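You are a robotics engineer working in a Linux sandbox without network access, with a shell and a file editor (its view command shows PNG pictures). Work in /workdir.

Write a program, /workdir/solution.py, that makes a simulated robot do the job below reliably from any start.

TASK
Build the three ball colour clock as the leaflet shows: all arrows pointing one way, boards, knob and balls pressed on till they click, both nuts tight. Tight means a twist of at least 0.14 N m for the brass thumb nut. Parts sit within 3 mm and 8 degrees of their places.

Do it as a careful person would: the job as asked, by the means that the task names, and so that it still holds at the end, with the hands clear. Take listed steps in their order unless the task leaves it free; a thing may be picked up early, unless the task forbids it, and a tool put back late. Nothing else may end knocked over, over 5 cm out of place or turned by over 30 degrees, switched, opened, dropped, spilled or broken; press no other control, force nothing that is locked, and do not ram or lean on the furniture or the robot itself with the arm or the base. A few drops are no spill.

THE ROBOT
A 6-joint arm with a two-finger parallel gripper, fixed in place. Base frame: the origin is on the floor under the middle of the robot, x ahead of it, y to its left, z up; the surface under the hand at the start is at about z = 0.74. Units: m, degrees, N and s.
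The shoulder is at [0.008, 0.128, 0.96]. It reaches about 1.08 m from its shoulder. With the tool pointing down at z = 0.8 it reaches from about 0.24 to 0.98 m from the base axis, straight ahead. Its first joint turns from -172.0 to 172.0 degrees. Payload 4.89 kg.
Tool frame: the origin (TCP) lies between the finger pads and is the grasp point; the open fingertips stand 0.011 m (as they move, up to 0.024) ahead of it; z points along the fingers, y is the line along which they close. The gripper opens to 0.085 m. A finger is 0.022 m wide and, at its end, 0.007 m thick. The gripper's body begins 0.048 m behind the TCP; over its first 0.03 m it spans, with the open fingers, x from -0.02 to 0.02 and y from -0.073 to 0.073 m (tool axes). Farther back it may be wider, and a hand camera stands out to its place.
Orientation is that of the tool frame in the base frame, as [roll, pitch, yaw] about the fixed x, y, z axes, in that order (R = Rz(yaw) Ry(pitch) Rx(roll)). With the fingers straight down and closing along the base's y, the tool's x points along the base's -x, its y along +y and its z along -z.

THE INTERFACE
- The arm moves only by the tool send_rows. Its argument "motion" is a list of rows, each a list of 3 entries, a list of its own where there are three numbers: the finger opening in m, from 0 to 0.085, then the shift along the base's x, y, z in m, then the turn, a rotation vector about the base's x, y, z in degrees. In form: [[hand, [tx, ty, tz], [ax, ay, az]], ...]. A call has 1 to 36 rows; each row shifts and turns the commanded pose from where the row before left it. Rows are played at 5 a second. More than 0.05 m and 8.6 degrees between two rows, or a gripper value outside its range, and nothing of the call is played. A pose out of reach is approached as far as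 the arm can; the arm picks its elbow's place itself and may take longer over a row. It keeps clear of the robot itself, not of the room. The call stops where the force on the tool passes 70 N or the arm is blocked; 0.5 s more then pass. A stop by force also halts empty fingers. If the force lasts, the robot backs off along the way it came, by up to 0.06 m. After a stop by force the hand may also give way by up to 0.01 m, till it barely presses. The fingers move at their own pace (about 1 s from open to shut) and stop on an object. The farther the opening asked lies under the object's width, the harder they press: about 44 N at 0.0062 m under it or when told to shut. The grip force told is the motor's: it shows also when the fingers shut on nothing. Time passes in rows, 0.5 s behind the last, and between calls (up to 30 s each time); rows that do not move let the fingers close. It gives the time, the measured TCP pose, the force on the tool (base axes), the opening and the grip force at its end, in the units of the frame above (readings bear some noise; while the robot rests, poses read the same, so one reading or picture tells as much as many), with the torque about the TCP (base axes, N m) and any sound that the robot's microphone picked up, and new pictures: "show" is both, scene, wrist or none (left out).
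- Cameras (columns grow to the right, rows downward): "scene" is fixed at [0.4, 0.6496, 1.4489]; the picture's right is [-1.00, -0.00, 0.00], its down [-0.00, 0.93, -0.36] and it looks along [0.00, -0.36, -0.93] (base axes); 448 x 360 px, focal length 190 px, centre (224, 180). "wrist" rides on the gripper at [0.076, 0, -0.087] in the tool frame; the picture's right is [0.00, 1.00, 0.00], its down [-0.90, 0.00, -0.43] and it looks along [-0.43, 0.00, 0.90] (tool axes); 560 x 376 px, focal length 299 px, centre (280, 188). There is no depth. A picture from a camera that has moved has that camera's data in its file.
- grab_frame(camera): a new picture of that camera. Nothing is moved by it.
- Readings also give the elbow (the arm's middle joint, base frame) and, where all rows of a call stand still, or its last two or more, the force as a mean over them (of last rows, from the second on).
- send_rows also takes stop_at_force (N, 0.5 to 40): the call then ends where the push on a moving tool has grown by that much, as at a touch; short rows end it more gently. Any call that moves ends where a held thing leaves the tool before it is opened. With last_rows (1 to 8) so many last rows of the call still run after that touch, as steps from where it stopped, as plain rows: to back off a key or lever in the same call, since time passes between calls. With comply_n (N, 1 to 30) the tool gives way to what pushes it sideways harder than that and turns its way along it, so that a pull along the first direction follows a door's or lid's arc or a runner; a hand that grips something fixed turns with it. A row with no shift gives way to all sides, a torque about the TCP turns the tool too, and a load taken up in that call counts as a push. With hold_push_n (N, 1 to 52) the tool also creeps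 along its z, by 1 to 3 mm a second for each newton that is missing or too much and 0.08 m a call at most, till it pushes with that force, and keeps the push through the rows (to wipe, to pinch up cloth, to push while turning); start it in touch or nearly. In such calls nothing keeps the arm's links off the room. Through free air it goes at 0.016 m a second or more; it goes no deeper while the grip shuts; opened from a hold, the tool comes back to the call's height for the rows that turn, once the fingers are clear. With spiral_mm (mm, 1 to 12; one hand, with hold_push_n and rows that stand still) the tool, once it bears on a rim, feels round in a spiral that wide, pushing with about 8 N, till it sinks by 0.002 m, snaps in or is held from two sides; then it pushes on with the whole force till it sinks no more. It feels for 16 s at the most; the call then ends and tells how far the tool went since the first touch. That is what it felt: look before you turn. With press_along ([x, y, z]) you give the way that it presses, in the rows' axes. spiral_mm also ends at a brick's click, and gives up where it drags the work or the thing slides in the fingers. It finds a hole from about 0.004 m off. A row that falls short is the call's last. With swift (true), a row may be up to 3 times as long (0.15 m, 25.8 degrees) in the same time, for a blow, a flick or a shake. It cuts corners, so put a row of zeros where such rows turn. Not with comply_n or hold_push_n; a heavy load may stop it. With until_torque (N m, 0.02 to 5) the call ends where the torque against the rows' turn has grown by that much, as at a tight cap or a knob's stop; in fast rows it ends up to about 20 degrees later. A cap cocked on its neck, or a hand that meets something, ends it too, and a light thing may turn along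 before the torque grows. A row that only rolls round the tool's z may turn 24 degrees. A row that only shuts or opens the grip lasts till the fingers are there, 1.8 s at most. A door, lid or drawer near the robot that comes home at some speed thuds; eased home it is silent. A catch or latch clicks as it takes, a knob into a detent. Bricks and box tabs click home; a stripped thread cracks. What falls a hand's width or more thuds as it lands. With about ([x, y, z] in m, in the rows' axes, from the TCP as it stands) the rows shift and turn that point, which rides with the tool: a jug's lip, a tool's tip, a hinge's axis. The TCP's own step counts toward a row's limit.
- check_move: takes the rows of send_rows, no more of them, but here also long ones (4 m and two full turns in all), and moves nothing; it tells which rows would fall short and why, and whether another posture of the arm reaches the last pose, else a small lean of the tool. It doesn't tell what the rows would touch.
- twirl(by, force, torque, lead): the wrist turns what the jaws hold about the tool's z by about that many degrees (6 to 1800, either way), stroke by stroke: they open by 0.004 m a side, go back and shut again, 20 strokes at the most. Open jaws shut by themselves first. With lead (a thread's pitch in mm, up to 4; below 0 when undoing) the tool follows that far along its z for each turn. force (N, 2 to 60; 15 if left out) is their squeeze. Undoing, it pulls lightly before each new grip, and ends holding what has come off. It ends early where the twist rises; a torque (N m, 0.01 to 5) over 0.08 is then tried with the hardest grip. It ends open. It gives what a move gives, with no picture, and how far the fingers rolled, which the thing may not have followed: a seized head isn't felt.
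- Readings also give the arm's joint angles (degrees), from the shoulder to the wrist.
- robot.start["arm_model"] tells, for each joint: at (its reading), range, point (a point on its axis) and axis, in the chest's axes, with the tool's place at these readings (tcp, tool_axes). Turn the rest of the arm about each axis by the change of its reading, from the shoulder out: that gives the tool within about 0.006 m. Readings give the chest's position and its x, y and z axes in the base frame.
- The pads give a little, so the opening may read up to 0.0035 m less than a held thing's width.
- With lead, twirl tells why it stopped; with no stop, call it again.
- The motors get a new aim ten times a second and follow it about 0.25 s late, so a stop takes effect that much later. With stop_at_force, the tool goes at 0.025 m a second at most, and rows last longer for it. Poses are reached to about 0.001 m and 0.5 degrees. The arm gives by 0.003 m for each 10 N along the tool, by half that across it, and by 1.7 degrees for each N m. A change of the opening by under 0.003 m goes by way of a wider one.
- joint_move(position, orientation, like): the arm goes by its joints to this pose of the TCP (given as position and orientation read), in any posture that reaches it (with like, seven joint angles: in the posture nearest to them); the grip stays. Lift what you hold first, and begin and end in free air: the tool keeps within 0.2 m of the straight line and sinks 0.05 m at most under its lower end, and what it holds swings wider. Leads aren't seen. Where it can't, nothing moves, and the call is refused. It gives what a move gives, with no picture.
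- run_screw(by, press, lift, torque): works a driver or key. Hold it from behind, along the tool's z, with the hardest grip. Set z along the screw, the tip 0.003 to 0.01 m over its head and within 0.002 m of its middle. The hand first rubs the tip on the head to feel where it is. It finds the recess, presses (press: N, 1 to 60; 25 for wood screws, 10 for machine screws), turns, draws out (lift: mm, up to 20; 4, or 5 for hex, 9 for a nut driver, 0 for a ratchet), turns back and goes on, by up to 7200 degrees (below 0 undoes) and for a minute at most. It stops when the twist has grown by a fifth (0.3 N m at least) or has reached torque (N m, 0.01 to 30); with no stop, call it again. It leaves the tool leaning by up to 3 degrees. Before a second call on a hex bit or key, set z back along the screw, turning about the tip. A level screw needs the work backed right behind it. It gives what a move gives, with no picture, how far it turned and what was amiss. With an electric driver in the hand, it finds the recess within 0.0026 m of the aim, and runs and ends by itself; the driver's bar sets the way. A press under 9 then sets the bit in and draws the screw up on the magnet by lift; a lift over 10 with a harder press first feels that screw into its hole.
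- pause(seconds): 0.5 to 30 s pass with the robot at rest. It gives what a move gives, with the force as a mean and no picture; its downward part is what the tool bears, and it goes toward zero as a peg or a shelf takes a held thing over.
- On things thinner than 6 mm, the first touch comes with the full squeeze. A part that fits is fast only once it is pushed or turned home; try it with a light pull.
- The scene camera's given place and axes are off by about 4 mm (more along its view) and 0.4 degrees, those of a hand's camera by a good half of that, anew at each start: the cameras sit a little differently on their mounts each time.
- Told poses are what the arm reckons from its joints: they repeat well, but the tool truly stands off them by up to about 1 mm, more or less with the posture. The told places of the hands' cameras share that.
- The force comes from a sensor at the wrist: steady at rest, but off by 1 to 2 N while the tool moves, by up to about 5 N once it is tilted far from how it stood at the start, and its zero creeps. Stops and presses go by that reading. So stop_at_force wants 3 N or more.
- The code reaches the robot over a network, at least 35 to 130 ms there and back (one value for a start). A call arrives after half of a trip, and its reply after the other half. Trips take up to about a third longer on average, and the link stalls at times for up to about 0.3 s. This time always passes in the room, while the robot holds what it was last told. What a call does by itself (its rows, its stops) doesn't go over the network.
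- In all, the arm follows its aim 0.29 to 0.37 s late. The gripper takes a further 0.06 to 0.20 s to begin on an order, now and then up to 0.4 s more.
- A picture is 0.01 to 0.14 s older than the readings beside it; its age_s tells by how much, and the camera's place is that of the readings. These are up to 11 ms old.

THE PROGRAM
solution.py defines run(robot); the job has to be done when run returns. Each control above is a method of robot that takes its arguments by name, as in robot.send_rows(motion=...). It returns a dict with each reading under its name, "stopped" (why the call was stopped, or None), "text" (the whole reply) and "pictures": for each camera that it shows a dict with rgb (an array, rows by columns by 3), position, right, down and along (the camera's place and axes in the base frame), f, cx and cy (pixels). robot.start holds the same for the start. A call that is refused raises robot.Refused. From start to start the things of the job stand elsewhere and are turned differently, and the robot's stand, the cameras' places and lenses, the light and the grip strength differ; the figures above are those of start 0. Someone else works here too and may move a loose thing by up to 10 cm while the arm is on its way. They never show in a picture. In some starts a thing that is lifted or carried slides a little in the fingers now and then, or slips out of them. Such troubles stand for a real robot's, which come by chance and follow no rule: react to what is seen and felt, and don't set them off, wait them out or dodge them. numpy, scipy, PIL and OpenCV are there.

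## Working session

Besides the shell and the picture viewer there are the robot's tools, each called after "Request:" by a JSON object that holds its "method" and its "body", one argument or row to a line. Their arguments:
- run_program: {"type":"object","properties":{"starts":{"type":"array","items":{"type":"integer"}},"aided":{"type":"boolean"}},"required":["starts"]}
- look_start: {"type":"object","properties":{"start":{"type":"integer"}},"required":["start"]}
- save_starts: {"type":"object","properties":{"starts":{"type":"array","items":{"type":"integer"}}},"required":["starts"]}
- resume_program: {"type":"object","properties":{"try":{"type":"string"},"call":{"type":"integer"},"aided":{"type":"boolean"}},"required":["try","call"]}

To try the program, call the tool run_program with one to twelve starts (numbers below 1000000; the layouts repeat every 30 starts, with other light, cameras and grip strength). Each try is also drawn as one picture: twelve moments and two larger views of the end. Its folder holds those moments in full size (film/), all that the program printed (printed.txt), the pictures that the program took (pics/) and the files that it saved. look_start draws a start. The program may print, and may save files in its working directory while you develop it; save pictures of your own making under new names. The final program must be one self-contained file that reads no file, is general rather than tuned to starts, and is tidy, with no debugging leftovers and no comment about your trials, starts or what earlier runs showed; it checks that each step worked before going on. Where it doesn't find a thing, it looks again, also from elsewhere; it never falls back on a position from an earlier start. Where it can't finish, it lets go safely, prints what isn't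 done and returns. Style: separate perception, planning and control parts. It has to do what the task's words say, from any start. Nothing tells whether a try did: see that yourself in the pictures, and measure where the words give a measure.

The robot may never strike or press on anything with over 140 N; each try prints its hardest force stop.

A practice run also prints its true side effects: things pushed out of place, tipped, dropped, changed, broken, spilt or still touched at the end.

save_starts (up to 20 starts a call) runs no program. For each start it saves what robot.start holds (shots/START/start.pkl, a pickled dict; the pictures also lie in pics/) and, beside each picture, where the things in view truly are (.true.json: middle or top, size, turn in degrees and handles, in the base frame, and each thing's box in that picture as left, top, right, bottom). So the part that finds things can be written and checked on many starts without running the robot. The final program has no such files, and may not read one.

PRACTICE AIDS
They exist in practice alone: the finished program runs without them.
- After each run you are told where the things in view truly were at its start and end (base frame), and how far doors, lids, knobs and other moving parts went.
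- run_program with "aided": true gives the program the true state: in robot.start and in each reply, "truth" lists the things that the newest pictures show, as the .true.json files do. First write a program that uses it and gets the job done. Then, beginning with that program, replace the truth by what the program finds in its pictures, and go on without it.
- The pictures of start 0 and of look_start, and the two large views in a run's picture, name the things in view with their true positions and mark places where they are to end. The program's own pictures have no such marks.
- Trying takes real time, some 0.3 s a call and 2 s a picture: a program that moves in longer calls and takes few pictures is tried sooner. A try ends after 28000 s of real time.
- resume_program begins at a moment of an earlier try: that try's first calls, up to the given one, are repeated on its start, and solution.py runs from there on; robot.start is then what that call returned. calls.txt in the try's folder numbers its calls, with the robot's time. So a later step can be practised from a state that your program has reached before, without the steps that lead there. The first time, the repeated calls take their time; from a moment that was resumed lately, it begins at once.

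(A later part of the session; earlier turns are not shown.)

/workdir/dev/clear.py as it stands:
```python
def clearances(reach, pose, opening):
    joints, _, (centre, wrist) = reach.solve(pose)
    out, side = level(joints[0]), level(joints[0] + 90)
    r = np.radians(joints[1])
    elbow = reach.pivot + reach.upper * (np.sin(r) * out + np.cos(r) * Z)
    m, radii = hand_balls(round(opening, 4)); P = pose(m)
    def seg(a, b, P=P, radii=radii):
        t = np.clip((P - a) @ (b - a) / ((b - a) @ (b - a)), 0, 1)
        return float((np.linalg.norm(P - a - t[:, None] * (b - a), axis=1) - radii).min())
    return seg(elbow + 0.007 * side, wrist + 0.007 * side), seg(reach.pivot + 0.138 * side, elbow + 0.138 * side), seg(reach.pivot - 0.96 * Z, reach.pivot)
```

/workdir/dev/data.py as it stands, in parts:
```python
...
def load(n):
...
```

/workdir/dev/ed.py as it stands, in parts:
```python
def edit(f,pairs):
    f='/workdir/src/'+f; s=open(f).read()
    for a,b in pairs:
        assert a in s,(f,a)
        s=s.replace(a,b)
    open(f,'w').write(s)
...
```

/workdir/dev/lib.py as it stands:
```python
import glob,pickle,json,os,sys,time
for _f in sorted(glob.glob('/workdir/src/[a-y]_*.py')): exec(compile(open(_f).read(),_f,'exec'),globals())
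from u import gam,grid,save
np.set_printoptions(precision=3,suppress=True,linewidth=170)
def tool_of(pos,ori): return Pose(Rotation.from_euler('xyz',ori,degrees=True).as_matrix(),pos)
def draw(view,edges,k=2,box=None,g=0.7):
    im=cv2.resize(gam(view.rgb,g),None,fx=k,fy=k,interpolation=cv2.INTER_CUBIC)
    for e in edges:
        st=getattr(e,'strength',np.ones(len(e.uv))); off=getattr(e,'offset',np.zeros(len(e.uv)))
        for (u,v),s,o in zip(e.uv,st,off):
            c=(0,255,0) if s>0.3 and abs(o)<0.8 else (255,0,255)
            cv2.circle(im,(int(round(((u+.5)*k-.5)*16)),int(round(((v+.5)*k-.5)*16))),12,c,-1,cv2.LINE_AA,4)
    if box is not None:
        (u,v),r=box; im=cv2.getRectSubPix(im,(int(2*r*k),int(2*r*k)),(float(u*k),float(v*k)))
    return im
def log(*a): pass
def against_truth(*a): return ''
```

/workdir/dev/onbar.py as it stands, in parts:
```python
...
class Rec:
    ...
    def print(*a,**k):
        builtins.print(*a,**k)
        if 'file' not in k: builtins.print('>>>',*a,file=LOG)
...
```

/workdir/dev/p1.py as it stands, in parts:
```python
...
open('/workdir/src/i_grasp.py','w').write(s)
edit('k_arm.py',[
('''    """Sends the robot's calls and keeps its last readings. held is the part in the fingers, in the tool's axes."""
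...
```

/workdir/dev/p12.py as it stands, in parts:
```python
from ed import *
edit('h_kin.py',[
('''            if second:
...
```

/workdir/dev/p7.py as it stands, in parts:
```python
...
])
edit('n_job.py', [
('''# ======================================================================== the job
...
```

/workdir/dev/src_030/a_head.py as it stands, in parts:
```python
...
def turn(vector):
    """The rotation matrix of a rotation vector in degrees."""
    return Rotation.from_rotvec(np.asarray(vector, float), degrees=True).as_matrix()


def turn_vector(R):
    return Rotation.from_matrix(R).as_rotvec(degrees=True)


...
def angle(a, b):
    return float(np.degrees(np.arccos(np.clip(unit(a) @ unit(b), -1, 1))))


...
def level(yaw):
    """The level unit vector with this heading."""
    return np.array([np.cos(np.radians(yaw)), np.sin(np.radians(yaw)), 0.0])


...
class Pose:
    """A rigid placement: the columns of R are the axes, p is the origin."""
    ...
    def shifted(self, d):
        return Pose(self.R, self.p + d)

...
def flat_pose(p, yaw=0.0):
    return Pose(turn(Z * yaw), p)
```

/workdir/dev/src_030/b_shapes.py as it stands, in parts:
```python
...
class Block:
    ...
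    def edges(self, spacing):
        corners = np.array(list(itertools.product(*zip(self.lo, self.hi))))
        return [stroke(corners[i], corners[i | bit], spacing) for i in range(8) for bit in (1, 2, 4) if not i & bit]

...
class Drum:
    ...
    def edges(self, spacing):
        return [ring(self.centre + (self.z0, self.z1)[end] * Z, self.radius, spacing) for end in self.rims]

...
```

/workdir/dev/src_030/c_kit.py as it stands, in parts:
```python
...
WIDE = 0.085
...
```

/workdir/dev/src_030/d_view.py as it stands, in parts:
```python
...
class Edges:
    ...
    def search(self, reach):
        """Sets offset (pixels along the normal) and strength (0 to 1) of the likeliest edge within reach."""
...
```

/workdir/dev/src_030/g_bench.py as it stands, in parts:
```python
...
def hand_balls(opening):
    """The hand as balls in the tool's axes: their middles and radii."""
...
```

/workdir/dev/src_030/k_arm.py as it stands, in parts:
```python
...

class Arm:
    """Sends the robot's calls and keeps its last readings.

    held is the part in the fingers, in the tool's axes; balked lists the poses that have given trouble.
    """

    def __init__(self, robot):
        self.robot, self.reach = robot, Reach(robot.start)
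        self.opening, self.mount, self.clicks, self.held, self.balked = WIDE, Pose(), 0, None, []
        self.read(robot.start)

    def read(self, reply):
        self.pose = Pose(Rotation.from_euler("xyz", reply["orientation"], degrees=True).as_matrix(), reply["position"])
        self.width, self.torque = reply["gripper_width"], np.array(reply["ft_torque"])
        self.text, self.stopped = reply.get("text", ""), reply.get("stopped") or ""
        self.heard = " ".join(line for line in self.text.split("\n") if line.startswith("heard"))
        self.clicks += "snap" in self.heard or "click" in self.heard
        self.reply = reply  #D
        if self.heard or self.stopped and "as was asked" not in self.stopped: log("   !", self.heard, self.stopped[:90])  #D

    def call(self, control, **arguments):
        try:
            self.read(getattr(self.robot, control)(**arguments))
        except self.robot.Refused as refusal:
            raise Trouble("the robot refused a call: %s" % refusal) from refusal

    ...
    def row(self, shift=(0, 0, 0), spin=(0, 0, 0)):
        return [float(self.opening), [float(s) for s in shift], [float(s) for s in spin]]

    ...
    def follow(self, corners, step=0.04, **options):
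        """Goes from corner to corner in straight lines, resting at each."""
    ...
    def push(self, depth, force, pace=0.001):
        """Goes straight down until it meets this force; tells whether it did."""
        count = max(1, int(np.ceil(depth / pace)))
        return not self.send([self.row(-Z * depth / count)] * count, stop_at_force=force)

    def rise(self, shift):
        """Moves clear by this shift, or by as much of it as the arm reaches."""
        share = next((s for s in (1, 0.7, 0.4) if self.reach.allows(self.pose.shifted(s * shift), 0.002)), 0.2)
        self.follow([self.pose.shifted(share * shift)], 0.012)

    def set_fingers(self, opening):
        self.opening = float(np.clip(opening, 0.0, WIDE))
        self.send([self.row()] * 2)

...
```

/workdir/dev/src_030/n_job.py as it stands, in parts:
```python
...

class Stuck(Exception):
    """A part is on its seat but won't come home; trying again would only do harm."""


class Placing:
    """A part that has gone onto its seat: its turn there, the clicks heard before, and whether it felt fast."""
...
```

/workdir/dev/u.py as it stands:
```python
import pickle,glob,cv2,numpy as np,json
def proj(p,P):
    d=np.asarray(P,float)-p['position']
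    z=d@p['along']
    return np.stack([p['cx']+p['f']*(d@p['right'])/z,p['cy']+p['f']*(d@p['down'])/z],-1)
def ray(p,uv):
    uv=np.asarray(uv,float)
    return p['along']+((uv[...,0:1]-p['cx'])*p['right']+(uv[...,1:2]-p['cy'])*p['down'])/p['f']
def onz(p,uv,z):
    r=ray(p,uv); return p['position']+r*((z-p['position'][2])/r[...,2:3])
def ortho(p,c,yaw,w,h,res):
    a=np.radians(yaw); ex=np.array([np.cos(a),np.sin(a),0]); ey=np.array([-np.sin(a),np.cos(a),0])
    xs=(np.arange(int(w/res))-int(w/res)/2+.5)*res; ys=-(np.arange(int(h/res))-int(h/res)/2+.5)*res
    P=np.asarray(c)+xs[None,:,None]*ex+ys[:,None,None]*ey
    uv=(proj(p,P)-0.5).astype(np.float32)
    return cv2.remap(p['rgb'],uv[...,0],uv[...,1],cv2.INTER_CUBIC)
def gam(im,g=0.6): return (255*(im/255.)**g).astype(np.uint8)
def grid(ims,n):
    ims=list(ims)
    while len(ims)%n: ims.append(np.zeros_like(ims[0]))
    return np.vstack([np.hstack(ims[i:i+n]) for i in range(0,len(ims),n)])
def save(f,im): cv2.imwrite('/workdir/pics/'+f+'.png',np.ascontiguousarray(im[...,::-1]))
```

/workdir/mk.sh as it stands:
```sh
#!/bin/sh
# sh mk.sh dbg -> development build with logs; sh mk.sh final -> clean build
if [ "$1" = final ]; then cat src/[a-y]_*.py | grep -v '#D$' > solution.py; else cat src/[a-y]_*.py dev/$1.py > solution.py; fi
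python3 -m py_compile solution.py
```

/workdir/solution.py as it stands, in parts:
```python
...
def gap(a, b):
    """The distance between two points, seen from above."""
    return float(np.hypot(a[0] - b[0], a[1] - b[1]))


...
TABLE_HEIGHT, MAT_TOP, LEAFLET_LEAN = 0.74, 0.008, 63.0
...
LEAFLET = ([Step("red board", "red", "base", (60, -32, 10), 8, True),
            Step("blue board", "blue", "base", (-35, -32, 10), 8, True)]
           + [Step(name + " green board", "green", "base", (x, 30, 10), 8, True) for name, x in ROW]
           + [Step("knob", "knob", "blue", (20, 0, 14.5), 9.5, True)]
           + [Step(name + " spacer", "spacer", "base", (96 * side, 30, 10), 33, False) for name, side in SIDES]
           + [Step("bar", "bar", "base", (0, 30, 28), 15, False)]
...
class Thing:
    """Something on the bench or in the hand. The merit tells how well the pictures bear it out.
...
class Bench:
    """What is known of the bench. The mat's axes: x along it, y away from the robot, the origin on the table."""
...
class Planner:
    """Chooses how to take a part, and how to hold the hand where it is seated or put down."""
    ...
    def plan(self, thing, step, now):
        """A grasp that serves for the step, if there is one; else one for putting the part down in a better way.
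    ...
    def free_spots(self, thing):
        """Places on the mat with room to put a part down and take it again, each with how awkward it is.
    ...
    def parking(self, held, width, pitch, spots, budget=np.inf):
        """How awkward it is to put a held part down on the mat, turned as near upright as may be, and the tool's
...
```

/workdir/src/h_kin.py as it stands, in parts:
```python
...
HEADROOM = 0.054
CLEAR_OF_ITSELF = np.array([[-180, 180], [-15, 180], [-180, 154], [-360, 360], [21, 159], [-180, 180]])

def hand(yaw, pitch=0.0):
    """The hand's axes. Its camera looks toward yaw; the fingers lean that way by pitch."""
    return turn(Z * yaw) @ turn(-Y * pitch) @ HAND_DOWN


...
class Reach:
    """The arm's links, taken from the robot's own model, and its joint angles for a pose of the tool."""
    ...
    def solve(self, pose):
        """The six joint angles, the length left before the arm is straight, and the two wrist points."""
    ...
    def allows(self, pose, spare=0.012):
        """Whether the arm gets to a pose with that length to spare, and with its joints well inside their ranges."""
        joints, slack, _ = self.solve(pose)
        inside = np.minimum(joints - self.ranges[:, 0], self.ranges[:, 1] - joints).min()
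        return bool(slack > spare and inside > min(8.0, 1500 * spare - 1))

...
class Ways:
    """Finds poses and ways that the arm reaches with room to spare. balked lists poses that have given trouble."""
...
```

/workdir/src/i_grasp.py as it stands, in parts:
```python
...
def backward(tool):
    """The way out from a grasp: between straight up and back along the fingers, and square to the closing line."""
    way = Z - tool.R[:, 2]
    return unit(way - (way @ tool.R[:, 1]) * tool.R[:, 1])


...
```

```bash
cd /workdir/dev; cat > r2.py <<'E'
from lib import *
exec(open('clear.py').read())
start=pickle.load(open('/workdir/shots/4/start.pkl','rb')); reach=Reach(start)
pose=tool_of([0.1425, 0.7518, 0.8124],[179.6, -65.1, 15.2])
joints,_,(centre,wrist)=reach.solve(pose)
out, side = level(joints[0]), level(joints[0] + 90); r=np.radians(joints[1])
elbow = reach.pivot + reach.upper * (np.sin(r) * out + np.cos(r) * Z)
print('elbow',elbow,'wrist',wrist,'centre',centre)
a,b=elbow+.007*side,wrist+.007*side
for op in (0.047,0.085):
    m,rad=hand_balls(op); P=pose(m); t=np.clip((P-a)@(b-a)/((b-a)@(b-a)),0,1); d=np.linalg.norm(P-a-t[:,None]*(b-a),axis=1)-rad
    for i in np.argsort(d)[:6]: print(op,m[i],rad[i],round(d[i],3),round(t[i],2))
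    print('fingers',d[:-47].min())
res=pickle.load(open('/workdir/runs/038_start244/checks.pkl','rb'))
import collections
print(collections.Counter(t[:60] for _,t in res).most_common(12))
for path,t in sorted(res,key=lambda r:min(c[0] for _,c in r[0]))[:25]:
    j,c=min(path,key=lambda q:q[1][0]); print(np.round(j),np.round(c,3),t[:150])
print()
for path,t in res:
    if 'every row' not in t:
        j,c=path[-1]; print(len(path),np.round(j),np.round(c,3),t[:250])
E
python3 r2.py; cat ../runs/037_start244/printed.txt | cut -c1-400; ls ../runs/037_start244/film
```

```text
elbow [0.062 0.367 1.175] wrist [0.064 0.608 0.865] centre [-0.07   0.696  0.914]
0.047 [-0.012  0.038 -0.123] 0.02 0.06 1.0
0.047 [ 0.012  0.038 -0.123] 0.02 0.061 1.0
0.047 [-0.012  0.038 -0.148] 0.02 0.062 1.0
0.047 [ 0.012  0.038 -0.148] 0.02 0.063 1.0
0.047 [-0.012  0.038 -0.173] 0.02 0.071 1.0
0.047 [ 0.012  0.038 -0.173] 0.02 0.071 1.0
fingers 0.08532152403629895
0.085 [-0.012  0.038 -0.123] 0.02 0.06 1.0
0.085 [ 0.012  0.038 -0.123] 0.02 0.061 1.0
0.085 [-0.012  0.038 -0.148] 0.02 0.062 1.0
0.085 [ 0.012  0.038 -0.148] 0.02 0.063 1.0
0.085 [-0.012  0.038 -0.173] 0.02 0.071 1.0
0.085 [-0.006  0.057 -0.069] 0.015 0.071 1.0
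fingers 0.0712418739761133
[('every row is in reach', 246), ('would fall short: row 8, 9 (row 8: the arm would meet the ro', 4), ('would fall short: row 12, 13 (row 12: the arm would meet the', 2), ('would fall short: row 8 (row 8: the arm would meet the robot', 1), ('would fall short: row 9 (row 9: the arm would meet the robot', 1), ('would fall short: row 10 (row 10: the arm would meet the rob', 1), ('would fall short: row 9, 10 (row 9: the arm would meet the r', 1), ('would fall short: row 11 (row 11: the arm would meet the rob', 1), ('would fall short: row 10, 11 (row 10: the arm would meet the', 1), ('would fall short: row 7, 8 (row 7: the arm would meet the ro', 1), ('would fall short: row 11, 12 (row 11: the arm would meet the', 1)]
[ 76.  56.  63.  89. 150. -55.] [0.023 0.429 0.661] every row is in reach
[ 81.  66.  47.  83. 151. -57.] [0.024 0.428 0.72 ] every row is in reach
[ 48.  38. 107. 110. 149. -52.] [0.024 0.41  0.446] every row is in reach
[ 39.  43. 100. 107. 148. -49.] [0.025 0.419 0.476] every row is in reach
[ 39.  38.  98. 100. 148. -49.] [0.025 0.419 0.486] every row is in reach
[ 83.  46.  84.  93. 148. -49.] [0.026 0.424 0.555] every row is in reach
[ 87.  67.  38.  67. 148. -48.] [0.027 0.406 0.718] every row is in reach
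[ 83.  75.  37.  87. 152. -63.] [0.027 0.434 0.757] every row is in reach
[ 65.  27. 110. 112. 152. -63.] [0.027 0.413 0.447] every row is in reach
[ 54.  38. 126. 142. 153. -65.] [0.029 0.364 0.36 ] every row is in reach
[ 45.  41.  98.  99. 147. -45.] [0.029 0.415 0.477] every row is in reach
[ 37.  31. 124. 133. 153. -66.] [0.029 0.37  0.375] every row is in reach
[ 57.  32. 107. 117. 153. -66.] [0.03  0.421 0.476] every row is in reach
[102.  49.  76. 104. 153. -67.] [0.031 0.438 0.636] every row is in reach
[ 71.  41.  89.  89. 146. -44.] [0.031 0.416 0.517] every row is in reach
[ 96.  46.  87.  91. 145. -43.] [0.033 0.418 0.526] every row is in reach
[ 37.  44.  78.  80. 145. -42.] [0.034 0.408 0.558] every row is in reach
[ 97.  67.  28.  49. 143. -39.] [0.035 0.374 0.701] every row is in reach
[ 98.  50.  68.  74. 144. -39.] [0.036 0.4   0.595] every row is in reach
[ 58.  39.  83.  78. 143. -39.] [0.036 0.403 0.521] every row is in reach
[ 91.  70.  33.  81. 142. -63.] [0.038 0.43  0.762] every row is in reach
[ 49.  46.  74.  99. 142. -64.] [0.038 0.438 0.624] every row is in reach
[ 38.  33. 108. 116. 141. -60.] [0.038 0.418 0.448] every row is in reach
[ 41.  30. 115. 125. 142. -65.] [0.038 0.402 0.423] every row is in reach
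[ 87.  51.  81. 112. 142. -65.] [0.038 0.439 0.605] every row is in reach

9 [ 90.  24. 116. 134. 155. -83.] [0.052 0.396 0.446] would fall short: row 8 (row 8: the arm would meet the robot's body; short by 0.01 m and 4.0 degrees; no clear posture reaches the last pose from here; it does with the tool turned by [-5.0, -10.0, -10.0] degrees about the base axes)
10 [  90.   57.   73.  157.  152. -120.] [0.06  0.405 0.703] would fall short: row 8, 9 (row 8: the arm would meet the robot's body; short by 0.007 m and 2.0 degrees; no clear posture reaches the last pose from here; it does with the tool turned by [6.0, 1.0, 14.0] degrees about the base axes)
10 [  60.   55.  108.  193.  151. -124.] [0.061 0.353 0.512] would fall short: row 9 (row 9: the arm would meet the robot's body; short by 0.01 m and 3.0 degrees; no clear posture reaches the last pose from here; it does with the tool turned by [6.0, -2.0, 14.0] degrees about the base axes)
14 [ 40.  27. 121. 149. 155. -91.] [0.055 0.377 0.43 ] would fall short: row 12, 13 (row 12: the arm would meet the robot's body; short by 0.011 m and 3.0 degrees; no clear posture reaches the last pose from here; it does with the tool turned by [-11.0, -4.0, -10.0] degrees about the base axes)
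11 [ 86.  64.  60. 118. 155. -84.] [0.052 0.433 0.727] would fall short: row 10 (row 10: the arm would meet the robot's body; short by 0.01 m and 2.0 degrees; no clear posture reaches the last pose from here; it does with the tool turned by [-3.0, 11.0, -10.0] degrees about the base axes)
14 [ 34.  34. 129. 170. 155. -97.] [0.054 0.338 0.388] would fall short: row 12, 13 (row 12: the arm would meet the robot's body; short by 0.024 m and 5.0 degrees; no clear posture reaches the last pose from here; it does with the tool turned by [4.0, -5.0, 14.0] degrees about the base axes)
11 [  61.   44.   99.  168.  152. -118.] [0.059 0.391 0.581] would fall short: row 9, 10 (row 9: the arm would meet the robot's body; short by 0.011 m and 4.0 degrees; no clear posture reaches the last pose from here; it does with the tool turned by [6.0, -2.0, 14.0] degrees about the base axes)
12 [ 59.  39.  99. 132. 155. -83.] [0.052 0.427 0.551] would fall short: row 11 (row 11: the arm would meet the robot's body; short by 0.006 m and 2.0 degrees; no clear posture reaches the last pose from here; it does with the tool turned by [-10.0, -6.0, -10.0] degrees about the base axes)
12 [  53.   47.   95.  152.  155. -101.] [0.054 0.41  0.59 ] would fall short: row 10, 11 (row 10: the arm would meet the robot's body; short by 0.019 m and 5.0 degrees; no clear posture reaches the last pose from here; it does with the tool turned by [5.0, -3.0, 14.0] degrees about the base axes)
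10 [ 98.  42.  87. 127. 155. -87.] [0.055 0.43  0.613] would fall short: row 8, 9 (row 8: the arm would meet the robot's body; short by 0.005 m and 1.0 degrees; no clear posture reaches the last pose from here; it does with the tool turned by [6.0, 1.0, 14.0] degrees about the base axes)
10 [  78.   47.  110.  170.  154. -105.] [0.055 0.382 0.51 ] would fall short: row 8, 9 (row 8: the arm would meet the robot's body; short by 0.01 m and 3.0 degrees; no clear posture reaches the last pose from here; it does with the tool turned by [6.0, -1.0, 14.0] degrees about the base axes)
9 [  87.   47.   81.  140.  154. -104.] [0.055 0.42  0.663] would fall short: row 7, 8 (row 7: the arm would meet the robot's body; short by 0.011 m and 3.0 degrees; no clear posture reaches the last pose from here; it does with the tool turned by [6.0, 0.0, 14.0] degrees about the base axes)
10 [ 73.  48.  96. 150. 155. -96.] [0.054 0.411 0.58 ] would fall short: row 8, 9 (row 8: the arm would meet the robot's body; short by 0.009 m and 3.0 degrees; no clear posture reaches the last pose from here; it does with the tool turned by [6.0, -2.0, 14.0] degrees about the base axes)
13 [  91.   77.   36.  129.  154. -108.] [0.055 0.428 0.82 ] would fall short: row 11, 12 (row 11: the arm would meet the robot's body; short by 0.03 m and 5.0 degrees; no clear posture reaches the last pose from here; it does with the tool turned by [6.0, 1.0, 14.0] degrees about the base axes)
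    1463.8 [0.1663, 0.7579, 0.78] [179.7, -65.1, 15.1] F [0.5, 0.4, 1.0] w 0.0392 j [87.7, 64.1, 0.0, 79.9, 176.3, 150.1, -126.2] None
    []
model [  87.699   64.08    79.956  176.345  150.122 -126.244]
send_rows 13 [ 0.     0.    -0.009] [0. 0. 0.]
    1466.7 [0.1662, 0.7579, 0.7752] [179.7, -65.1, 15.1] F [0.6, 0.6, 1.9] w 0.0392 j [87.7, 64.6, 0.0, 79.7, 176.7, 150.1, -126.3] stopped in row 11: the force on the tool changed by as much as was asked; the commanded pose now lies on the row's line, as far along as the tool got
    ["stopped in row 11: the force on the tool changed by as much as was asked; the commanded pose now lies on the row's line, as far along as the tool got"]
send_rows 2 [0. 0. 0.] [0. 0. 0.]
    1468.3 [0.1663, 0.7578, 0.7752] [179.7, -65.1, 15.1] F [0.6, 0.3, 1.2] w 0.0473 j [87.7, 64.6, 0.0, 79.7, 176.7, 150.1, -126.3] None
    ['mean force: [0.37, 0.12, 1.33]']
send_rows 6 [-0.023 -0.006  0.038] [0. 0. 0.]
    1470.3 [0.1425, 0.7518, 0.8124] [179.6, -65.1, 15.2] F [0.9, -0.1, 0.2] w 0.0473 j [89.7, 59.7, 0.0, 82.4, 171.4, 151.1, -122.9] None
    []
model [  89.647   59.667   82.414  171.403  151.126 -122.862]
send_rows 2 [0. 0. 0.] [0. 0. 0.]
    1473.4 [0.1879, 0.8045, 0.787] [-160.5, -69.9, -14.4] F [71.3, 91.9, -69.8] w 0.0675 j [87.5, 71.1, 0.0, 63.1, 158.3, 159.2, -108.6] stopped in row 2: the force on the tool passed its limit at 403 N (the readings are from after the stop); the commanded pose is now the measured one
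    ['mean force: [3.49, 6.8, -0.84]', 'the forearm leant on something, up to 143 N', 'hardest press of base, trunk or arm so far: 134 N', 'stops so far: 1, the hardest at 403 N', 'stopped in row 2: the force on the tool passed its limit at 403 N (the readings are from after the stop); the commanded pose is now the measured one']
Traceback (most recent call last):
  File "solution.py", line 2429, in run
    arm.set_fingers(WIDE)
    ~~~~~~~~~~~~~~~^^^^^^
  File "solution.py", line 1753, in set_fingers
    self.send([self.row()] * 2)
    ~~~~~~~~~^^^^^^^^^^^^^^^^^^
  File "solution.py", line 1717, in send
    self.call("send_rows", motion=rows[i:i + 36], **options)
    ~~~~~~~~~^^^^^^^^^^^^^^^^^^^^^^^^^^^^^^^^^^^^^^^^^^^^^^^
  File "solution.py", line 1703, in call
    self.read(getattr(self.robot, control)(**arguments))
    ~~~~~~~~~^^^^^^^^^^^^^^^^^^^^^^^^^^^^^^^^^^^^^^^^^^^
  File "solution.py", line 1699, in read
    if self.heard or self.stopped and "as was asked" not in self.stopped: log("   !", self.heard, self.stopped[:90])  #D
                                                                          ^^^
NameError: name 'log' is not defined
00_0s.png
01_51s.png
02_104s.png
03_154s.png
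04_222s.png
05_307s.png
06_496s.png
07_683s.png
08_935s.png
09_1118s.png
10_1314s.png
11_1473s.png
```

View /workdir/runs/037_start244/film.png

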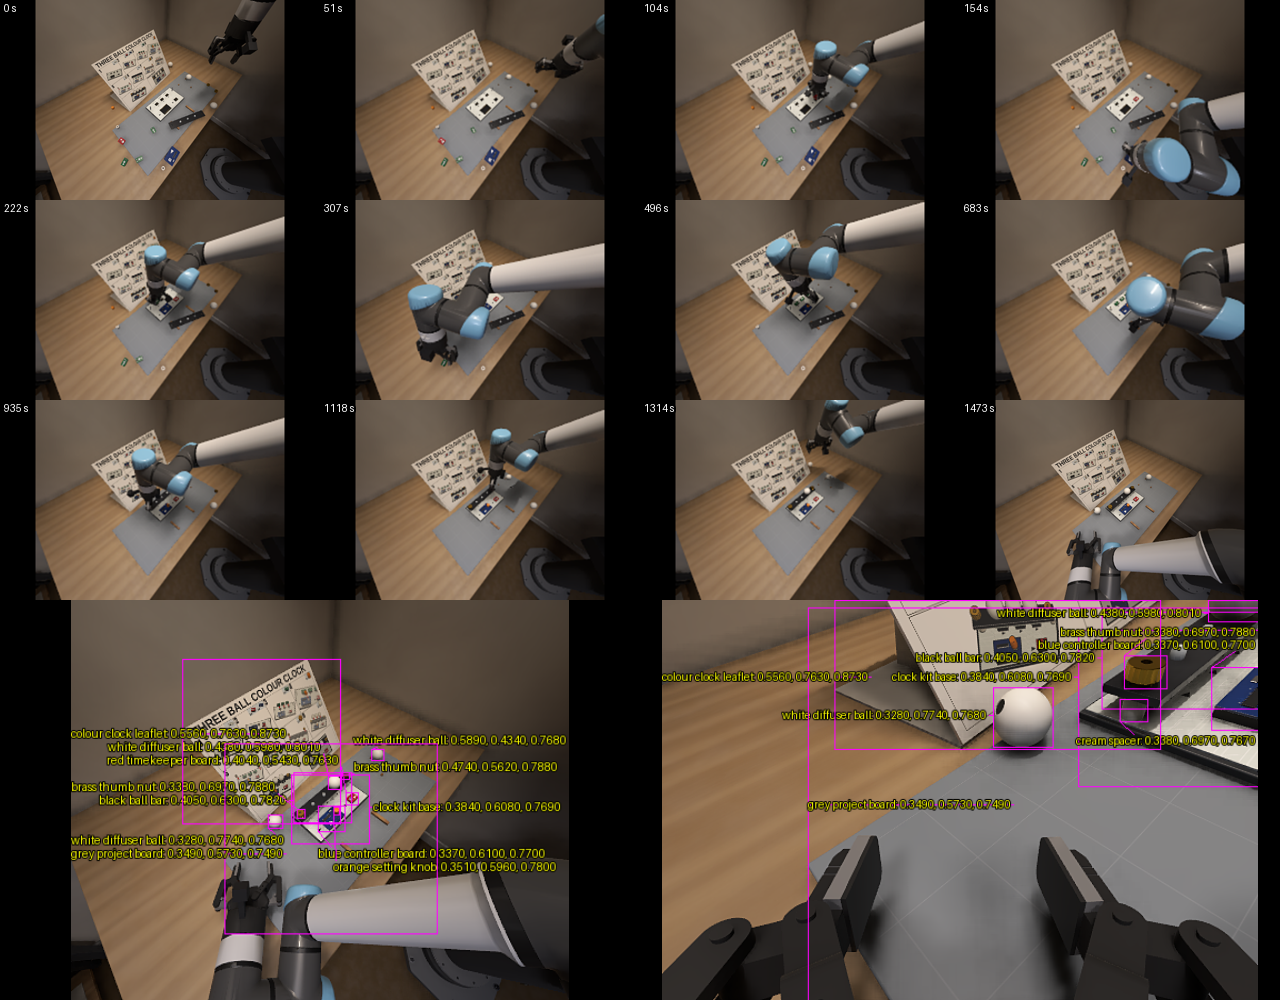

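```bash
cd /workdir/dev; cat > r3.py <<'E'
from lib import *
import re
res=pickle.load(open('/workdir/runs/038_start244/checks.pkl','rb'))
print('first short rows')
for path,t in res:
    m=re.search(r'row (\d+): the arm',t)
    if m: i=int(m.group(1)); print(np.round(path[i-1][0][4:]),'->',np.round(path[i][0][4:]),end=' | ')
print()
J=[]
for f in sorted(glob.glob('/workdir/runs/02[49]_*/log.pkl')+glob.glob('/workdir/runs/031_*/log.pkl')):
    L=pickle.load(open(f,'rb'))
    j=np.array([np.delete(o[2]['joint angles'],2) for o in L[1:] if 'joint angles' in o[2]]); w=np.array([o[2]['gripper_width'] for o in L[1:] if 'joint angles' in o[2]])
    hi=j[:,4]>132; edges=np.flatnonzero(np.diff(np.r_[0,hi,0]))
    print(f.split('/')[3],len(j),'min',j.min(0),'max',j.max(0),[(int(j[a:b,4].max()),'take' if w[a]>w[b-1]+0.002 else 'put') for a,b in zip(edges[::2],edges[1::2])])
E
python3 r3.py
```

```text
first short rows
[150. -89.] -> [155. -83.] | [ 139. -116.] -> [ 148. -118.] | [ 147. -121.] -> [ 151. -124.] | [147. -91.] -> [152. -90.] | [151. -87.] -> [155. -84.] | [147. -95.] -> [152. -96.] | [ 142. -114.] -> [ 149. -116.] | [152. -85.] -> [155. -83.] | [ 145. -101.] -> [ 151. -100.] | [143. -97.] -> [151. -91.] | [ 142. -107.] -> [ 150. -106.] | [ 140. -106.] -> [ 150. -104.] | [ 143. -101.] -> [151. -98.] | [ 145. -107.] -> [ 151. -108.] | 
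024_start100 568 min [ -21.8   -4.1   25.9   58.    52.8 -169. ] max [ 82.5  70.  147.9 228.3 125.3 169.8] []
024_start102 379 min [ -15.2   -2.6   20.9   78.6   60.3 -166. ] max [ 76.5  69.9 145.2 202.4 114.9 163.4] []
024_start103 382 min [  -7.4   11.7   13.8   58.7   60.1 -166.8] max [ 74.5  76.5 130.5 176.4 116.5 168.8] []
024_start104 434 min [   4.     9.    21.7   39.4   60.2 -165.9] max [ 78.3  77.  140.8 220.2 123.3 168.4] []
024_start107 368 min [ -13.3   -1.9   37.7   64.3   60.4 -162.8] max [ 78.4  62.3 140.6 175.5 119.1 161.3] []
024_start108 377 min [  14.     8.8   18.    71.8   60.1 -168. ] max [ 78.5  76.7 121.5 169.2 119.9 165.8] []
024_start110 443 min [ -10.7    4.3   11.8   31.9   29.4 -168.4] max [ 66.6  80.1 143.2 182.5 115.2 160.8] []
024_start111 398 min [  -5.4   -7.1   21.2   78.7   64.7 -164.6] max [ 90.1  74.8 142.1 172.3 114.9 167.5] []
024_start113 399 min [  15.4    2.1   19.2   47.2   57.2 -166.7] max [ 79.1  73.4 133.5 198.8 139.8 160.6] [(139, 'put')]
024_start114 388 min [  -8.1   -1.1   62.6   90.4   65.4 -167.6] max [ 81.   50.5 148.3 181.4 115.4 166.8] []
024_start115 395 min [  -3.2   -6.    22.9   68.5   60.4 -158.6] max [ 85.7  73.8 136.3 178.5 120.3 169.2] []
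024_start117 564 min [  -7.2   -2.6   28.6   56.7   47.6 -169.4] max [ 82.   71.  150.4 203.3 124.7 157.1] []
029_start151 714 min [ -20.1   -4.7   24.7   55.4   49.3 -160.9] max [ 92.2  62.4 143.6 191.8 119.5 165.2] []
029_start153 847 min [  -3.    14.5   11.7   28.2   32.8 -163.2] max [ 76.6  81.6 130.6 183.6 123.7 167.5] []
029_start154 624 min [   9.7   -0.9    2.7   66.4   60.  -166.9] max [101.4  79.2 139.1 171.4 120.1 166.9] []
029_start155 707 min [ -31.   -10.6   12.6   63.8   55.9 -166.1] max [ 94.2  68.8 145.2 194.9 147.2 165.1] [(147, 'put')]
029_start156 415 min [  -9.1   -5.3   18.3   69.8   38.4 -166. ] max [ 90.9  76.3 133.8 175.9 119.2 168.7] []
029_start159 618 min [ -10.8    0.4   25.4   66.6   32.4 -165.8] max [ 94.   71.6 145.8 178.5 116.9 162.2] []
029_start160 718 min [  -6.9   -7.    28.1   73.2   25.5 -163.4] max [ 91.5  68.8 145.8 197.3 120.2 163.9] []
029_start165 247 min [  -0.9   -3.    15.8   75.1   60.7 -166.7] max [ 95.9  83.  136.3 176.9 119.7 165.4] []
029_start166 577 min [ -17.1   -1.4   17.2   48.    44.7 -165.9] max [ 77.   73.9 148.7 194.2 119.6 168.4] []
029_start169 650 min [ -20.3   -4.5   23.4   65.3   33.4 -170.2] max [ 86.6  69.1 140.6 191.3 125.1 170.1] []
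029_start172 632 min [ -17.    -6.7   23.2   34.2   60.3 -161.8] max [ 91.2  76.  133.1 181.  134.4 168.1] [(133, 'put'), (134, 'put')]
029_start179 631 min [  -1.    -4.1   25.    56.3   62.3 -169.8] max [ 94.3  70.5 147.7 194.2 115.  168.6] []
031_start156 807 min [  -9.1   -5.3   17.9   41.6   42.2 -172.9] max [ 90.8  76.8 133.7 176.  120.2 168.7] []
031_start165 630 min [  -1.    -2.8   11.5   34.2   32.6 -167.9] max [ 80.7  84.3 128.5 179.6 138.7 165.6] [(138, 'put')]
031_start166 995 min [ -21.1   -5.6   15.8   36.    33.4 -169.6] max [ 86.8  83.7 148.2 199.  125.2 168.8] []
```

```bash
cd /workdir; cat runs/02[1349]_*/log.txt runs/031_*/log.txt | grep '   !' | sed 's/row [0-9]*/row N/; s/[0-9]* N/X N/' | grep -i stopp | cut -c1-110 | sort | uniq -c | sort -rn | head -20
cp -r src dev/src_033; cd dev; cat > p13.py <<'E'
from ed import edit
edit('h_kin.py',[("[-360, 360], [21, 159]","[-360, 360], [21, 138]")])
edit('k_arm.py',[('''class Arm:
    """Sends the robot's calls and keeps its last readings.

    held is the part in the fingers, in the tool's axes; balked lists the poses that have given trouble.
    """
''','''class Stuck(Trouble):
    """Trying again would only do harm."""


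class Arm:
    """Sends the robot's calls and keeps its last readings.

    held is the part in the fingers, in the tool's axes; balked lists the poses that have given trouble. After its
    second stop at the force limit the arm stays where it is.
    """
'''),
('''        self.read(robot.start)
''','''        self.jolts = 0
        self.read(robot.start)
'''),
('''        self.clicks += "snap" in self.heard or "click" in self.heard
''','''        self.clicks += "snap" in self.heard or "click" in self.heard
        self.jolts += "passed its limit" in self.stopped
'''),
('''    def call(self, control, **arguments):
        try:
''','''    def call(self, control, **arguments):
        if self.jolts > 1:
            raise Stuck("the arm has run into something and isn't moved on")
        try:
''')])
edit('n_job.py',[('''class Stuck(Exception):
    """A part is on its seat but won't come home; trying again would only do harm."""


''','')])
E
cat ed.py; python3 p13.py; cd ..; diff -r dev/src_033 src; sh mk.sh final; python3 dev/chk.py
```

```text
    294    ! heard: snap stopped in rowX N: the force on the tool changed by as much as was asked; the commanded po
    122    !  stopped in rowX N: the torque grew by the amount asked; the commanded pose is now the measu
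     34    ! heard: snap stopped in rowX N: the force on the tool changed by as much as was asked; the commanded pos
     15    !  stopped in rowX N: the held thing left the tool; the commanded pose is now the measured on
      8    !  stopped in rowX N: the torque grew by the amount asked; the commanded pose is now the meas
      5    !  stopped in rowX N: the held thing left the tool; the commanded pose is now the measured one
      4    ! heard: snap stopped in rowX N: it sank and bears again, or is held from two sides; the commanded pose i
      1    !  stopped in rowX N: it sank and bears again, or is held from two sides; the commanded pose i
def edit(f,pairs):
    f='/workdir/src/'+f; s=open(f).read()
    for a,b in pairs:
        assert a in s,(f,a)
        s=s.replace(a,b)
    open(f,'w').write(s)
def block(f,a,b,new):
    f='/workdir/src/'+f; s=open(f).read(); i=s.index(a); j=s.index(b,i) if b else len(s)
    open(f,'w').write(s[:i]+new+s[j:])
diff -r dev/src_033/h_kin.py src/h_kin.py
5c5
< CLEAR_OF_ITSELF = np.array([[-180, 180], [-15, 180], [-180, 154], [-360, 360], [21, 159], [-180, 180]])
---
> CLEAR_OF_ITSELF = np.array([[-180, 180], [-15, 180], [-180, 154], [-360, 360], [21, 138], [-180, 180]])
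diff -r dev/src_033/k_arm.py src/k_arm.py
6a7,10
> class Stuck(Trouble):
>     """Trying again would only do harm."""
> 
> 
10c14,15
<     held is the part in the fingers, in the tool's axes; balked lists the poses that have given trouble.
---
>     held is the part in the fingers, in the tool's axes; balked lists the poses that have given trouble. After its
>     second stop at the force limit the arm stays where it is.
15a21
>         self.jolts = 0
23a30
>         self.jolts += "passed its limit" in self.stopped
27a35,36
>         if self.jolts > 1:
>             raise Stuck("the arm has run into something and isn't moved on")
diff -r dev/src_033/n_job.py src/n_job.py
6,9d5
< class Stuck(Exception):
<     """A part is on its seat but won't come home; trying again would only do harm."""
< 
< 
undefined set()
unused ['_', 'run']
unknown attrs set()
long [] lines 2385
```

```bash
cd /workdir
cat > dev/probe.py <<'E'
import pickle, time, collections
np.set_printoptions(precision=3, suppress=True, linewidth=200)
def log(*a): pass
def run(robot):
    arm = Arm(robot); arm.opening = 0.0; reach = arm.reach
    arm.push(0.009, 3.5, 0.0007); arm.set_fingers(0.047); arm.rise(0.045 * backward(arm.pose))
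    arm.follow([arm.pose.shifted(0.03 * Z), Pose(hand(-165, -20), [0.16, 0.75, 0.9])])
    edge = next(p for p in (Pose(hand(-165, -a), [0.16, 0.75, 0.9]) for a in range(65, 20, -1)) if reach.allows(p, 0.002))
    arm.follow([edge]); print("edge", arm.reply["joint angles"]); arm.set_fingers(WIDE); print("open", arm.reply["joint angles"], arm.stopped)
    arm.follow([Pose(hand(-165, -20), [0.16, 0.75, 0.9]), Pose(hand(90), [0.3, 0.5, 1.0])]); print(arm.reply["joint angles"])
    rng, res, t0, count = np.random.default_rng(1), [], time.time(), collections.Counter()
    while len(res) < 520 and time.time() - t0 < 240:
        mat = flat_pose([rng.uniform(0.31, 0.5), rng.uniform(0.43, 0.61), 0.74], -45)
        pose = Pose(turn(level(rng.uniform(0, 360)) * rng.uniform(0, 70)) @ hand(rng.uniform(0, 360)), mat([rng.uniform(-0.5, 0.5), rng.uniform(-0.24, 0.2), rng.uniform(0.02, 0.3)]))
        if not reach.allows(pose, 0.002): continue
        j, _, wrist = reach.solve(pose)
        if wrist[:, 2].min() < 0.806: continue
        kind = "j5hi" if j[4] > 132 else "j5lo" if j[4] < 30 else "j2lo" if j[1] < -7 else "j3hi" if j[2] > 147 else "j4hi" if j[3] > 215 else "j4lo" if j[3] < 35 else "any"
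        if count[kind] >= (40 if kind == "any" else 80): continue
        path = reach.path(arm.pose, pose, 0.04, 10)
        if len(path) > 35 or not all(reach.allows(q, 0.002) for q in path): continue
        rows = [arm.row(b.p - a.p, turn_vector(b.R @ a.R.T)) for a, b in zip(path, path[1:])]
        try: text = robot.check_move(motion=rows)["text"]
        except robot.Refused as e: text = "refused %s" % e
        count[kind] += 1; res.append((kind, [reach.solve(q)[0] for q in path], (pose.R, pose.p), text))
    pickle.dump(res, open("checks.pkl", "wb")); print(count, collections.Counter((r[0], r[3][:16]) for r in res))
E
sh mk.sh probe
```

```text
(no output)
```

Request:
{"method": "resume_program", "body": {
  "try": "036_start244",
  "call": 546
}}

```text
start 244: the program ran to its end; ended at 1561 s after 527 calls; force stops 0; side effects: none; picture: runs/039_start244/film.png
truly, at the start (base frame, m): clock kit base middle [0.385, 0.608, 0.769], turned -45.0 degrees; black ball bar middle [0.274, 0.493, 0.761], turned -69.0 degrees; cream spacer middle [0.052, 0.635, 0.749], turned -107.0 degrees; cream spacer middle [0.235, 0.866, 0.757], turned 43.0 degrees; blue controller board middle [0.098, 0.591, 0.756], turned 143.0 degrees; red timekeeper board middle [0.166, 0.834, 0.754], turned 59.0 degrees; green lamp board middle [0.078, 0.807, 0.747], turned 155.0 degrees; green lamp board middle [0.087, 0.74, 0.755], turned -64.0 degrees; green lamp board middle [0.217, 0.68, 0.755], turned -147.0 degrees; orange setting knob middle [0.359, 0.926, 0.747], turned -162.0 degrees; brass thumb nut middle [0.468, 0.27, 0.755], turned -55.0 degrees; brass thumb nut middle [0.524, 0.306, 0.755], turned 66.0 degrees; white diffuser ball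 middle [0.357, 0.323, 0.76], turned 165.0 degrees; white diffuser ball middle [0.742, 0.553, 0.76], turned -95.0 degrees; white diffuser ball middle [0.589, 0.433, 0.768], turned -127.0 degrees; grey project board middle [0.349, 0.573, 0.749], turned -45.0 degrees
truly, at the end (base frame, m): clock kit base middle [0.384, 0.608, 0.769], turned -45.0 degrees; black ball bar middle [0.405, 0.63, 0.782], turned -45.0 degrees; blue controller board middle [0.337, 0.61, 0.77], turned -45.0 degrees; red timekeeper board middle [0.404, 0.543, 0.763], turned -45.0 degrees; green lamp board middle [0.438, 0.597, 0.765], turned -45.0 degrees; green lamp board middle [0.406, 0.629, 0.765], turned -45.0 degrees; green lamp board middle [0.373, 0.662, 0.765], turned -45.0 degrees; orange setting knob middle [0.351, 0.596, 0.78], turned 64.0 degrees; brass thumb nut middle [0.474, 0.562, 0.788], turned 151.0 degrees; brass thumb nut middle [0.338, 0.697, 0.788], turned -133.0 degrees; white diffuser ball middle [0.438, 0.598, 0.801], turned -180.0 degrees; white diffuser ball middle [0.175, 0.764, 0.768], turned -82.0 degrees; white diffuser ball middle [0.589, 0.434, 0.768], turned -127.0 degrees; grey project board middle [0.349, 0.573, 0.749], turned -45.0 degrees; colour clock leaflet middle [0.556, 0.763, 0.873], turned -38.0 degrees
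edge [85.3, 43.9, 0.0, 84.9, 150.6, 135.3, -119.3]
open [85.3, 43.9, 0.0, 84.9, 150.6, 135.3, -119.3] 
[50.4, 9.5, 0.0, 100.9, 110.4, 89.8, -39.5]
Counter({'j5lo': 80, 'j2lo': 80, 'j3hi': 80, 'j5hi': 80, 'j4lo': 80, 'j4hi': 80, 'any': 40}) Counter({('j5lo', 'every row is in '): 80, ('j2lo', 'every row is in '): 80, ('j5hi', 'every row is in '): 80, ('j4lo', 'every row is in '): 80, ('j4hi', 'every row is in '): 80, ('j3hi', 'every row is in '): 79, ('any', 'every row is in '): 40, ('j3hi', 'would fall short'): 1})
```

```bash
cd /workdir; sh mk.sh final; ls runs | tail -1; cd dev; python3 - <<'E'
from lib import *
import re
res=pickle.load(open(sorted(glob.glob('/workdir/runs/*_start244/checks.pkl'))[-1],'rb'))
for kind,path,(R,p),t in res:
    if 'every row' not in t:
        m=re.search(r'row (\d+):',t); i=int(m.group(1)) if m else len(path)-1
        print(kind,np.round(path[i-1]),'->',np.round(path[i]),np.round(p,2),round(angle(R[:,2],-Z)),t[18:110])
E
```

```text
039_start244
j3hi [ 45.  47. 150. 236. 125. 134.] -> [ 45.  53. 150. 244. 126. 140.] [0.34 0.26 0.77] 53 row 26, 27 (row 26: the arm would meet the robot's body; short by 0.005 m and 3.0 degrees; n
```

```bash
cd /workdir/dev; cat > r4.py <<'E'
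from lib import *
exec(open('clear.py').read())
start=pickle.load(open('/workdir/shots/4/start.pkl','rb')); reach=Reach(start)
res=pickle.load(open('/workdir/runs/039_start244/checks.pkl','rb'))
rows=[]
for kind,path,(R,p),t in res:
    pose=Pose(R,p); j,_,w=reach.solve(pose)
    rows.append((np.hypot(*(w[1]-reach.pivot)[:2]),np.hypot(*(w[0]-reach.pivot)[:2]),w[1][2],np.round(j),np.round(clearances(reach,pose,WIDE),3),t[:5]))
for r in sorted(rows,key=lambda r:r[0])[:14]: print(np.round(r[:3],3),*r[3:])
lo=[]
for f in sorted(glob.glob('/workdir/runs/02[49]_*/log.pkl')+glob.glob('/workdir/runs/031_*/log.pkl')):
    L=pickle.load(open(f,'rb'))
    d=[(np.hypot(*(reach.solve(tool_of(o[2]['position'],o[2]['orientation']))[2][1]-reach.pivot)[:2]),np.delete(o[2]['joint angles'],2)) for o in L[1:] if 'joint angles' in o[2]]
    lo.append((min(d,key=lambda x:x[0]), max(x[1][3] for x in d)))
for (d,j),m in sorted(lo,key=lambda x:x[0][0])[:8]: print(round(d,3),j,m)
E
python3 r4.py
```

```text
[0.182 0.289 0.846] [ 44.  56. 150. 248. 126. 143.] [0.064 0.182 0.242] would
[0.184 0.305 1.074] [ 60.  -8. 150. 167.  90. -15.] [0.109 0.234 0.259] every
[0.184 0.289 1.079] [  35.   -9.  149.  184.   61. -173.] [0.133 0.25  0.304] every
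[0.185 0.286 1.058] [ -2.  -4. 151. 194.  80. -52.] [0.117 0.245 0.292] every
[0.187 0.26  0.877] [ 45.  47. 151. 268.  88. 127.] [0.08  0.143 0.255] every
[0.19  0.293 1.056] [  -2.   -3.  150.  102.   33. -167.] [0.15  0.177 0.237] every
[0.191 0.32  1.036] [-24.   2. 151. 159.  61. -72.] [0.131 0.234 0.27 ] every
[0.191 0.315 1.091] [ -6. -10. 147. 158.  87. 139.] [0.112 0.259 0.295] every
[0.192 0.299 1.029] [ 71.   4. 151. 196. 127. -13.] [0.068 0.233 0.247] every
[0.195 0.305 1.083] [ 31.  -8. 148. 177. 100. -58.] [0.102 0.265 0.286] every
[0.197 0.289 0.922] [  6.  34. 152. 240.  64. 157.] [0.123 0.194 0.283] every
[0.197 0.288 1.051] [ 20.  -1. 150. 203. 121.  90.] [0.088 0.242 0.283] every
[0.198 0.291 1.029] [ 78.   4. 151. 208. 123.  49.] [0.088 0.232 0.275] every
[0.199 0.313 1.058] [   7.   -2.  149.  180.   48. -127.] [0.141 0.25  0.308] every
0.207 [ 33.9  -7.  145.7 153.5  87.3 -10.9] 197.3
0.211 [ -7.1  25.  150.4 194.   48.4 116.1] 203.3
0.22 [ -4.9   9.3 148.  167.3  71.5 119. ] 181.4
0.22 [  3.8  15.8 148.7 184.2  72.5 -40.5] 194.2
0.221 [  4.9   0.6 145.8 155.6  66.5 -68.8] 228.3
0.222 [ 23.9  -1.1 145.2 144.1  90.1  68.9] 194.9
0.225 [  4.9  18.5 148.2 186.6  73.8 -38.1] 199.0
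0.227 [ 27.5  12.9 147.5 183.   83.2 -16.6] 194.2
```

```bash
cd /workdir/dev; cat > p14.py <<'E'
from ed import edit
edit('h_kin.py',[('''        """Whether the arm gets to a pose with that length to spare, and with its joints well inside their ranges."""
        joints, slack, _ = self.solve(pose)
''','''        """Whether the arm gets to a pose with that length to spare, well inside its ranges and clear of its stand."""
        joints, slack, (_, wrist) = self.solve(pose)
        if wrist[2] < self.pivot[2]:
            slack = min(slack, gap(wrist, self.pivot) - CLEAR_OF_STAND)
'''),
("[21, 138], [-180, 180]])\n","[21, 138], [-180, 180]])\nCLEAR_OF_STAND = 0.2\n")])
E
python3 p14.py; cd ..; sh mk.sh final; python3 dev/chk.py; cp solution.py dev/sol_040.py; cp -r src dev/src_040; cd dev; export OMP_NUM_THREADS=1; python3 - <<'E'
from lib import *
start=pickle.load(open('/workdir/shots/4/start.pkl','rb')); reach=Reach(start)
res=pickle.load(open('/workdir/runs/039_start244/checks.pkl','rb'))
print([ (reach.allows(Pose(R,p),0.002)) for k,_,(R,p),t in res if 'every' not in t], sum(reach.allows(Pose(R,p),0.002) for k,_,(R,p),t in res))
print('failure pose allowed:', reach.allows(tool_of([0.1425, 0.7518, 0.8124],[179.6, -65.1, 15.2]),0.002))
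# every parking and grasp that earlier runs needed is still possible
for f in ('024_start113','029_start155','029_start172','031_start165'):
    L=pickle.load(open(f'/workdir/runs/{f}/log.pkl','rb')); print(f, sum(not reach.allows(tool_of(o[2]['position'],o[2]['orientation']),0.002) for o in L[1:] if 'position' in o[2]))
# parking of a ball that needs the greatest turn, on each mat position
for mx,my in ((0.314,0.467),(0.349,0.573),(0.455,0.608),(0.491,0.431),(0.491,0.502)):
    b=Bench(flat_pose([mx,my,0.74],-45)); b.base=flat_pose([mx+0.035,my+0.035,0.748],-45)
    pl=Planner(Ways(b,reach)); out=[]
    for tilt,yaw in itertools.product((97,127,180),(0,90,180,270)):
        ball=Thing('ball',Pose(turn(Z*yaw)@turn(X*tilt),b.mat([-0.22,0.03,MAT_TOP+0.02]))); b.loose=[ball]
        g=pl.plan(ball,LEAFLET[-1],Pose(hand(0),[0.4,0.4,1]))
        b.loose=[]; pk=g and pl.parking(g.held,g.width,g.pitch,pl.free_spots(g.held))
        out.append(None if not pk else round((pk[1]@g.held.pose).tilt))
    print((mx,my),out)
E
```

```text
undefined set()
unused ['_', 'run']
unknown attrs set()
long [] lines 2388
Still running in the background as job /tmp/bash_jobs.1000/8827bb964c34 (pid 11681).
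```

```bash
J=/tmp/bash_jobs.1000/8827bb964c34; cat $J/stdout $J/stderr; kill -- -$(cat $J/pid); nproc; uptime
```

```text
undefined set()
unused ['_', 'run']
unknown attrs set()
long [] lines 2388
2
 04:35:17 up 21:12,  0 users,  load average: 1.00, 0.93, 0.57
```

```bash
cd /workdir/dev; export OMP_NUM_THREADS=1; cat > r5.py <<'E'
from lib import *
import faulthandler; faulthandler.dump_traceback_later(45, exit=True)
start=pickle.load(open('/workdir/shots/4/start.pkl','rb')); reach=Reach(start)
res=pickle.load(open('/workdir/runs/039_start244/checks.pkl','rb'))
print([ (reach.allows(Pose(R,p),0.002)) for k,_,(R,p),t in res if 'every' not in t], sum(reach.allows(Pose(R,p),0.002) for k,_,(R,p),t in res))
print('failure pose allowed:', reach.allows(tool_of([0.1425, 0.7518, 0.8124],[179.6, -65.1, 15.2]),0.002))
if len(sys.argv)>1: reach.ranges[4,1]=159
for mx,my in ((0.349,0.573),):
    b=Bench(flat_pose([mx,my,0.74],-45)); b.base=flat_pose([mx+0.035,my+0.035,0.748],-45); b.leaflet=None
    pl=Planner(Ways(b,reach))
    for tilt,yaw in itertools.product((97,180),(0,180)):
        t0=time.time()
        ball=Thing('ball',Pose(turn(Z*yaw)@turn(X*tilt),b.mat([-0.22,0.03,MAT_TOP+0.02]))); b.loose=[ball]
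        g=pl.plan(ball,LEAFLET[-1],Pose(hand(0),[0.4,0.4,1]))
        b.loose=[]; pk=g and pl.parking(g.held,g.width,g.pitch,pl.free_spots(g.held))
        print(tilt,yaw,None if not pk else (g.pitch,round((pk[1]@g.held.pose).tilt),np.round(reach.solve(pk[1])[0])),round(time.time()-t0,1))
E
(python3 -u r5.py > o1.txt 2>&1 &  python3 -u r5.py old > o2.txt 2>&1; wait); cat o1.txt o2.txt
```

```text
[False] 515
failure pose allowed: False
97 0 (35, 7, array([ 48.,  51.,  93., 149.,  35.,  96.])) 11.0
97 180 (25, 17, array([  5.,  55., 122., 213.,  32., 131.])) 10.7
180 0 (35, 80, array([16., 49., 89., 92., 37., 38.])) 19.3
Timeout (0:00:45)!
Thread 0x00007f1dda0a8780 (most recent call first):
  File "/workdir/src/h_kin.py", line 42 in solve
  File "/workdir/src/h_kin.py", line 57 in allows
  File "/workdir/src/h_kin.py", line 101 in reaches
  File "/workdir/src/i_grasp.py", line 214 in parking
  File "/workdir/src/i_grasp.py", line 120 in plan
  File "/workdir/dev/r5.py", line 14 in <module>
[False] 515
failure pose allowed: False
97 0 (35, 3, array([  88.,   65.,   80.,  177.,  150., -126.])) 10.7
97 180 (25, 17, array([  88.,   65.,   80.,  177.,  150., -126.])) 10.6
180 0 (35, 80, array([ 46.,  51.,  83.,  87., 141., -35.])) 16.7
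Timeout (0:00:45)!
Thread 0x00007fadd2559780 (most recent call first):
  File "/workdir/src/a_head.py", line ??? in __init__
  <invalid frame>
```

```bash
cd /workdir; sh mk.sh final; cmp solution.py dev/sol_040.py && echo same; grep -c "#D\|log(" solution.py
```

```text
same
5
```

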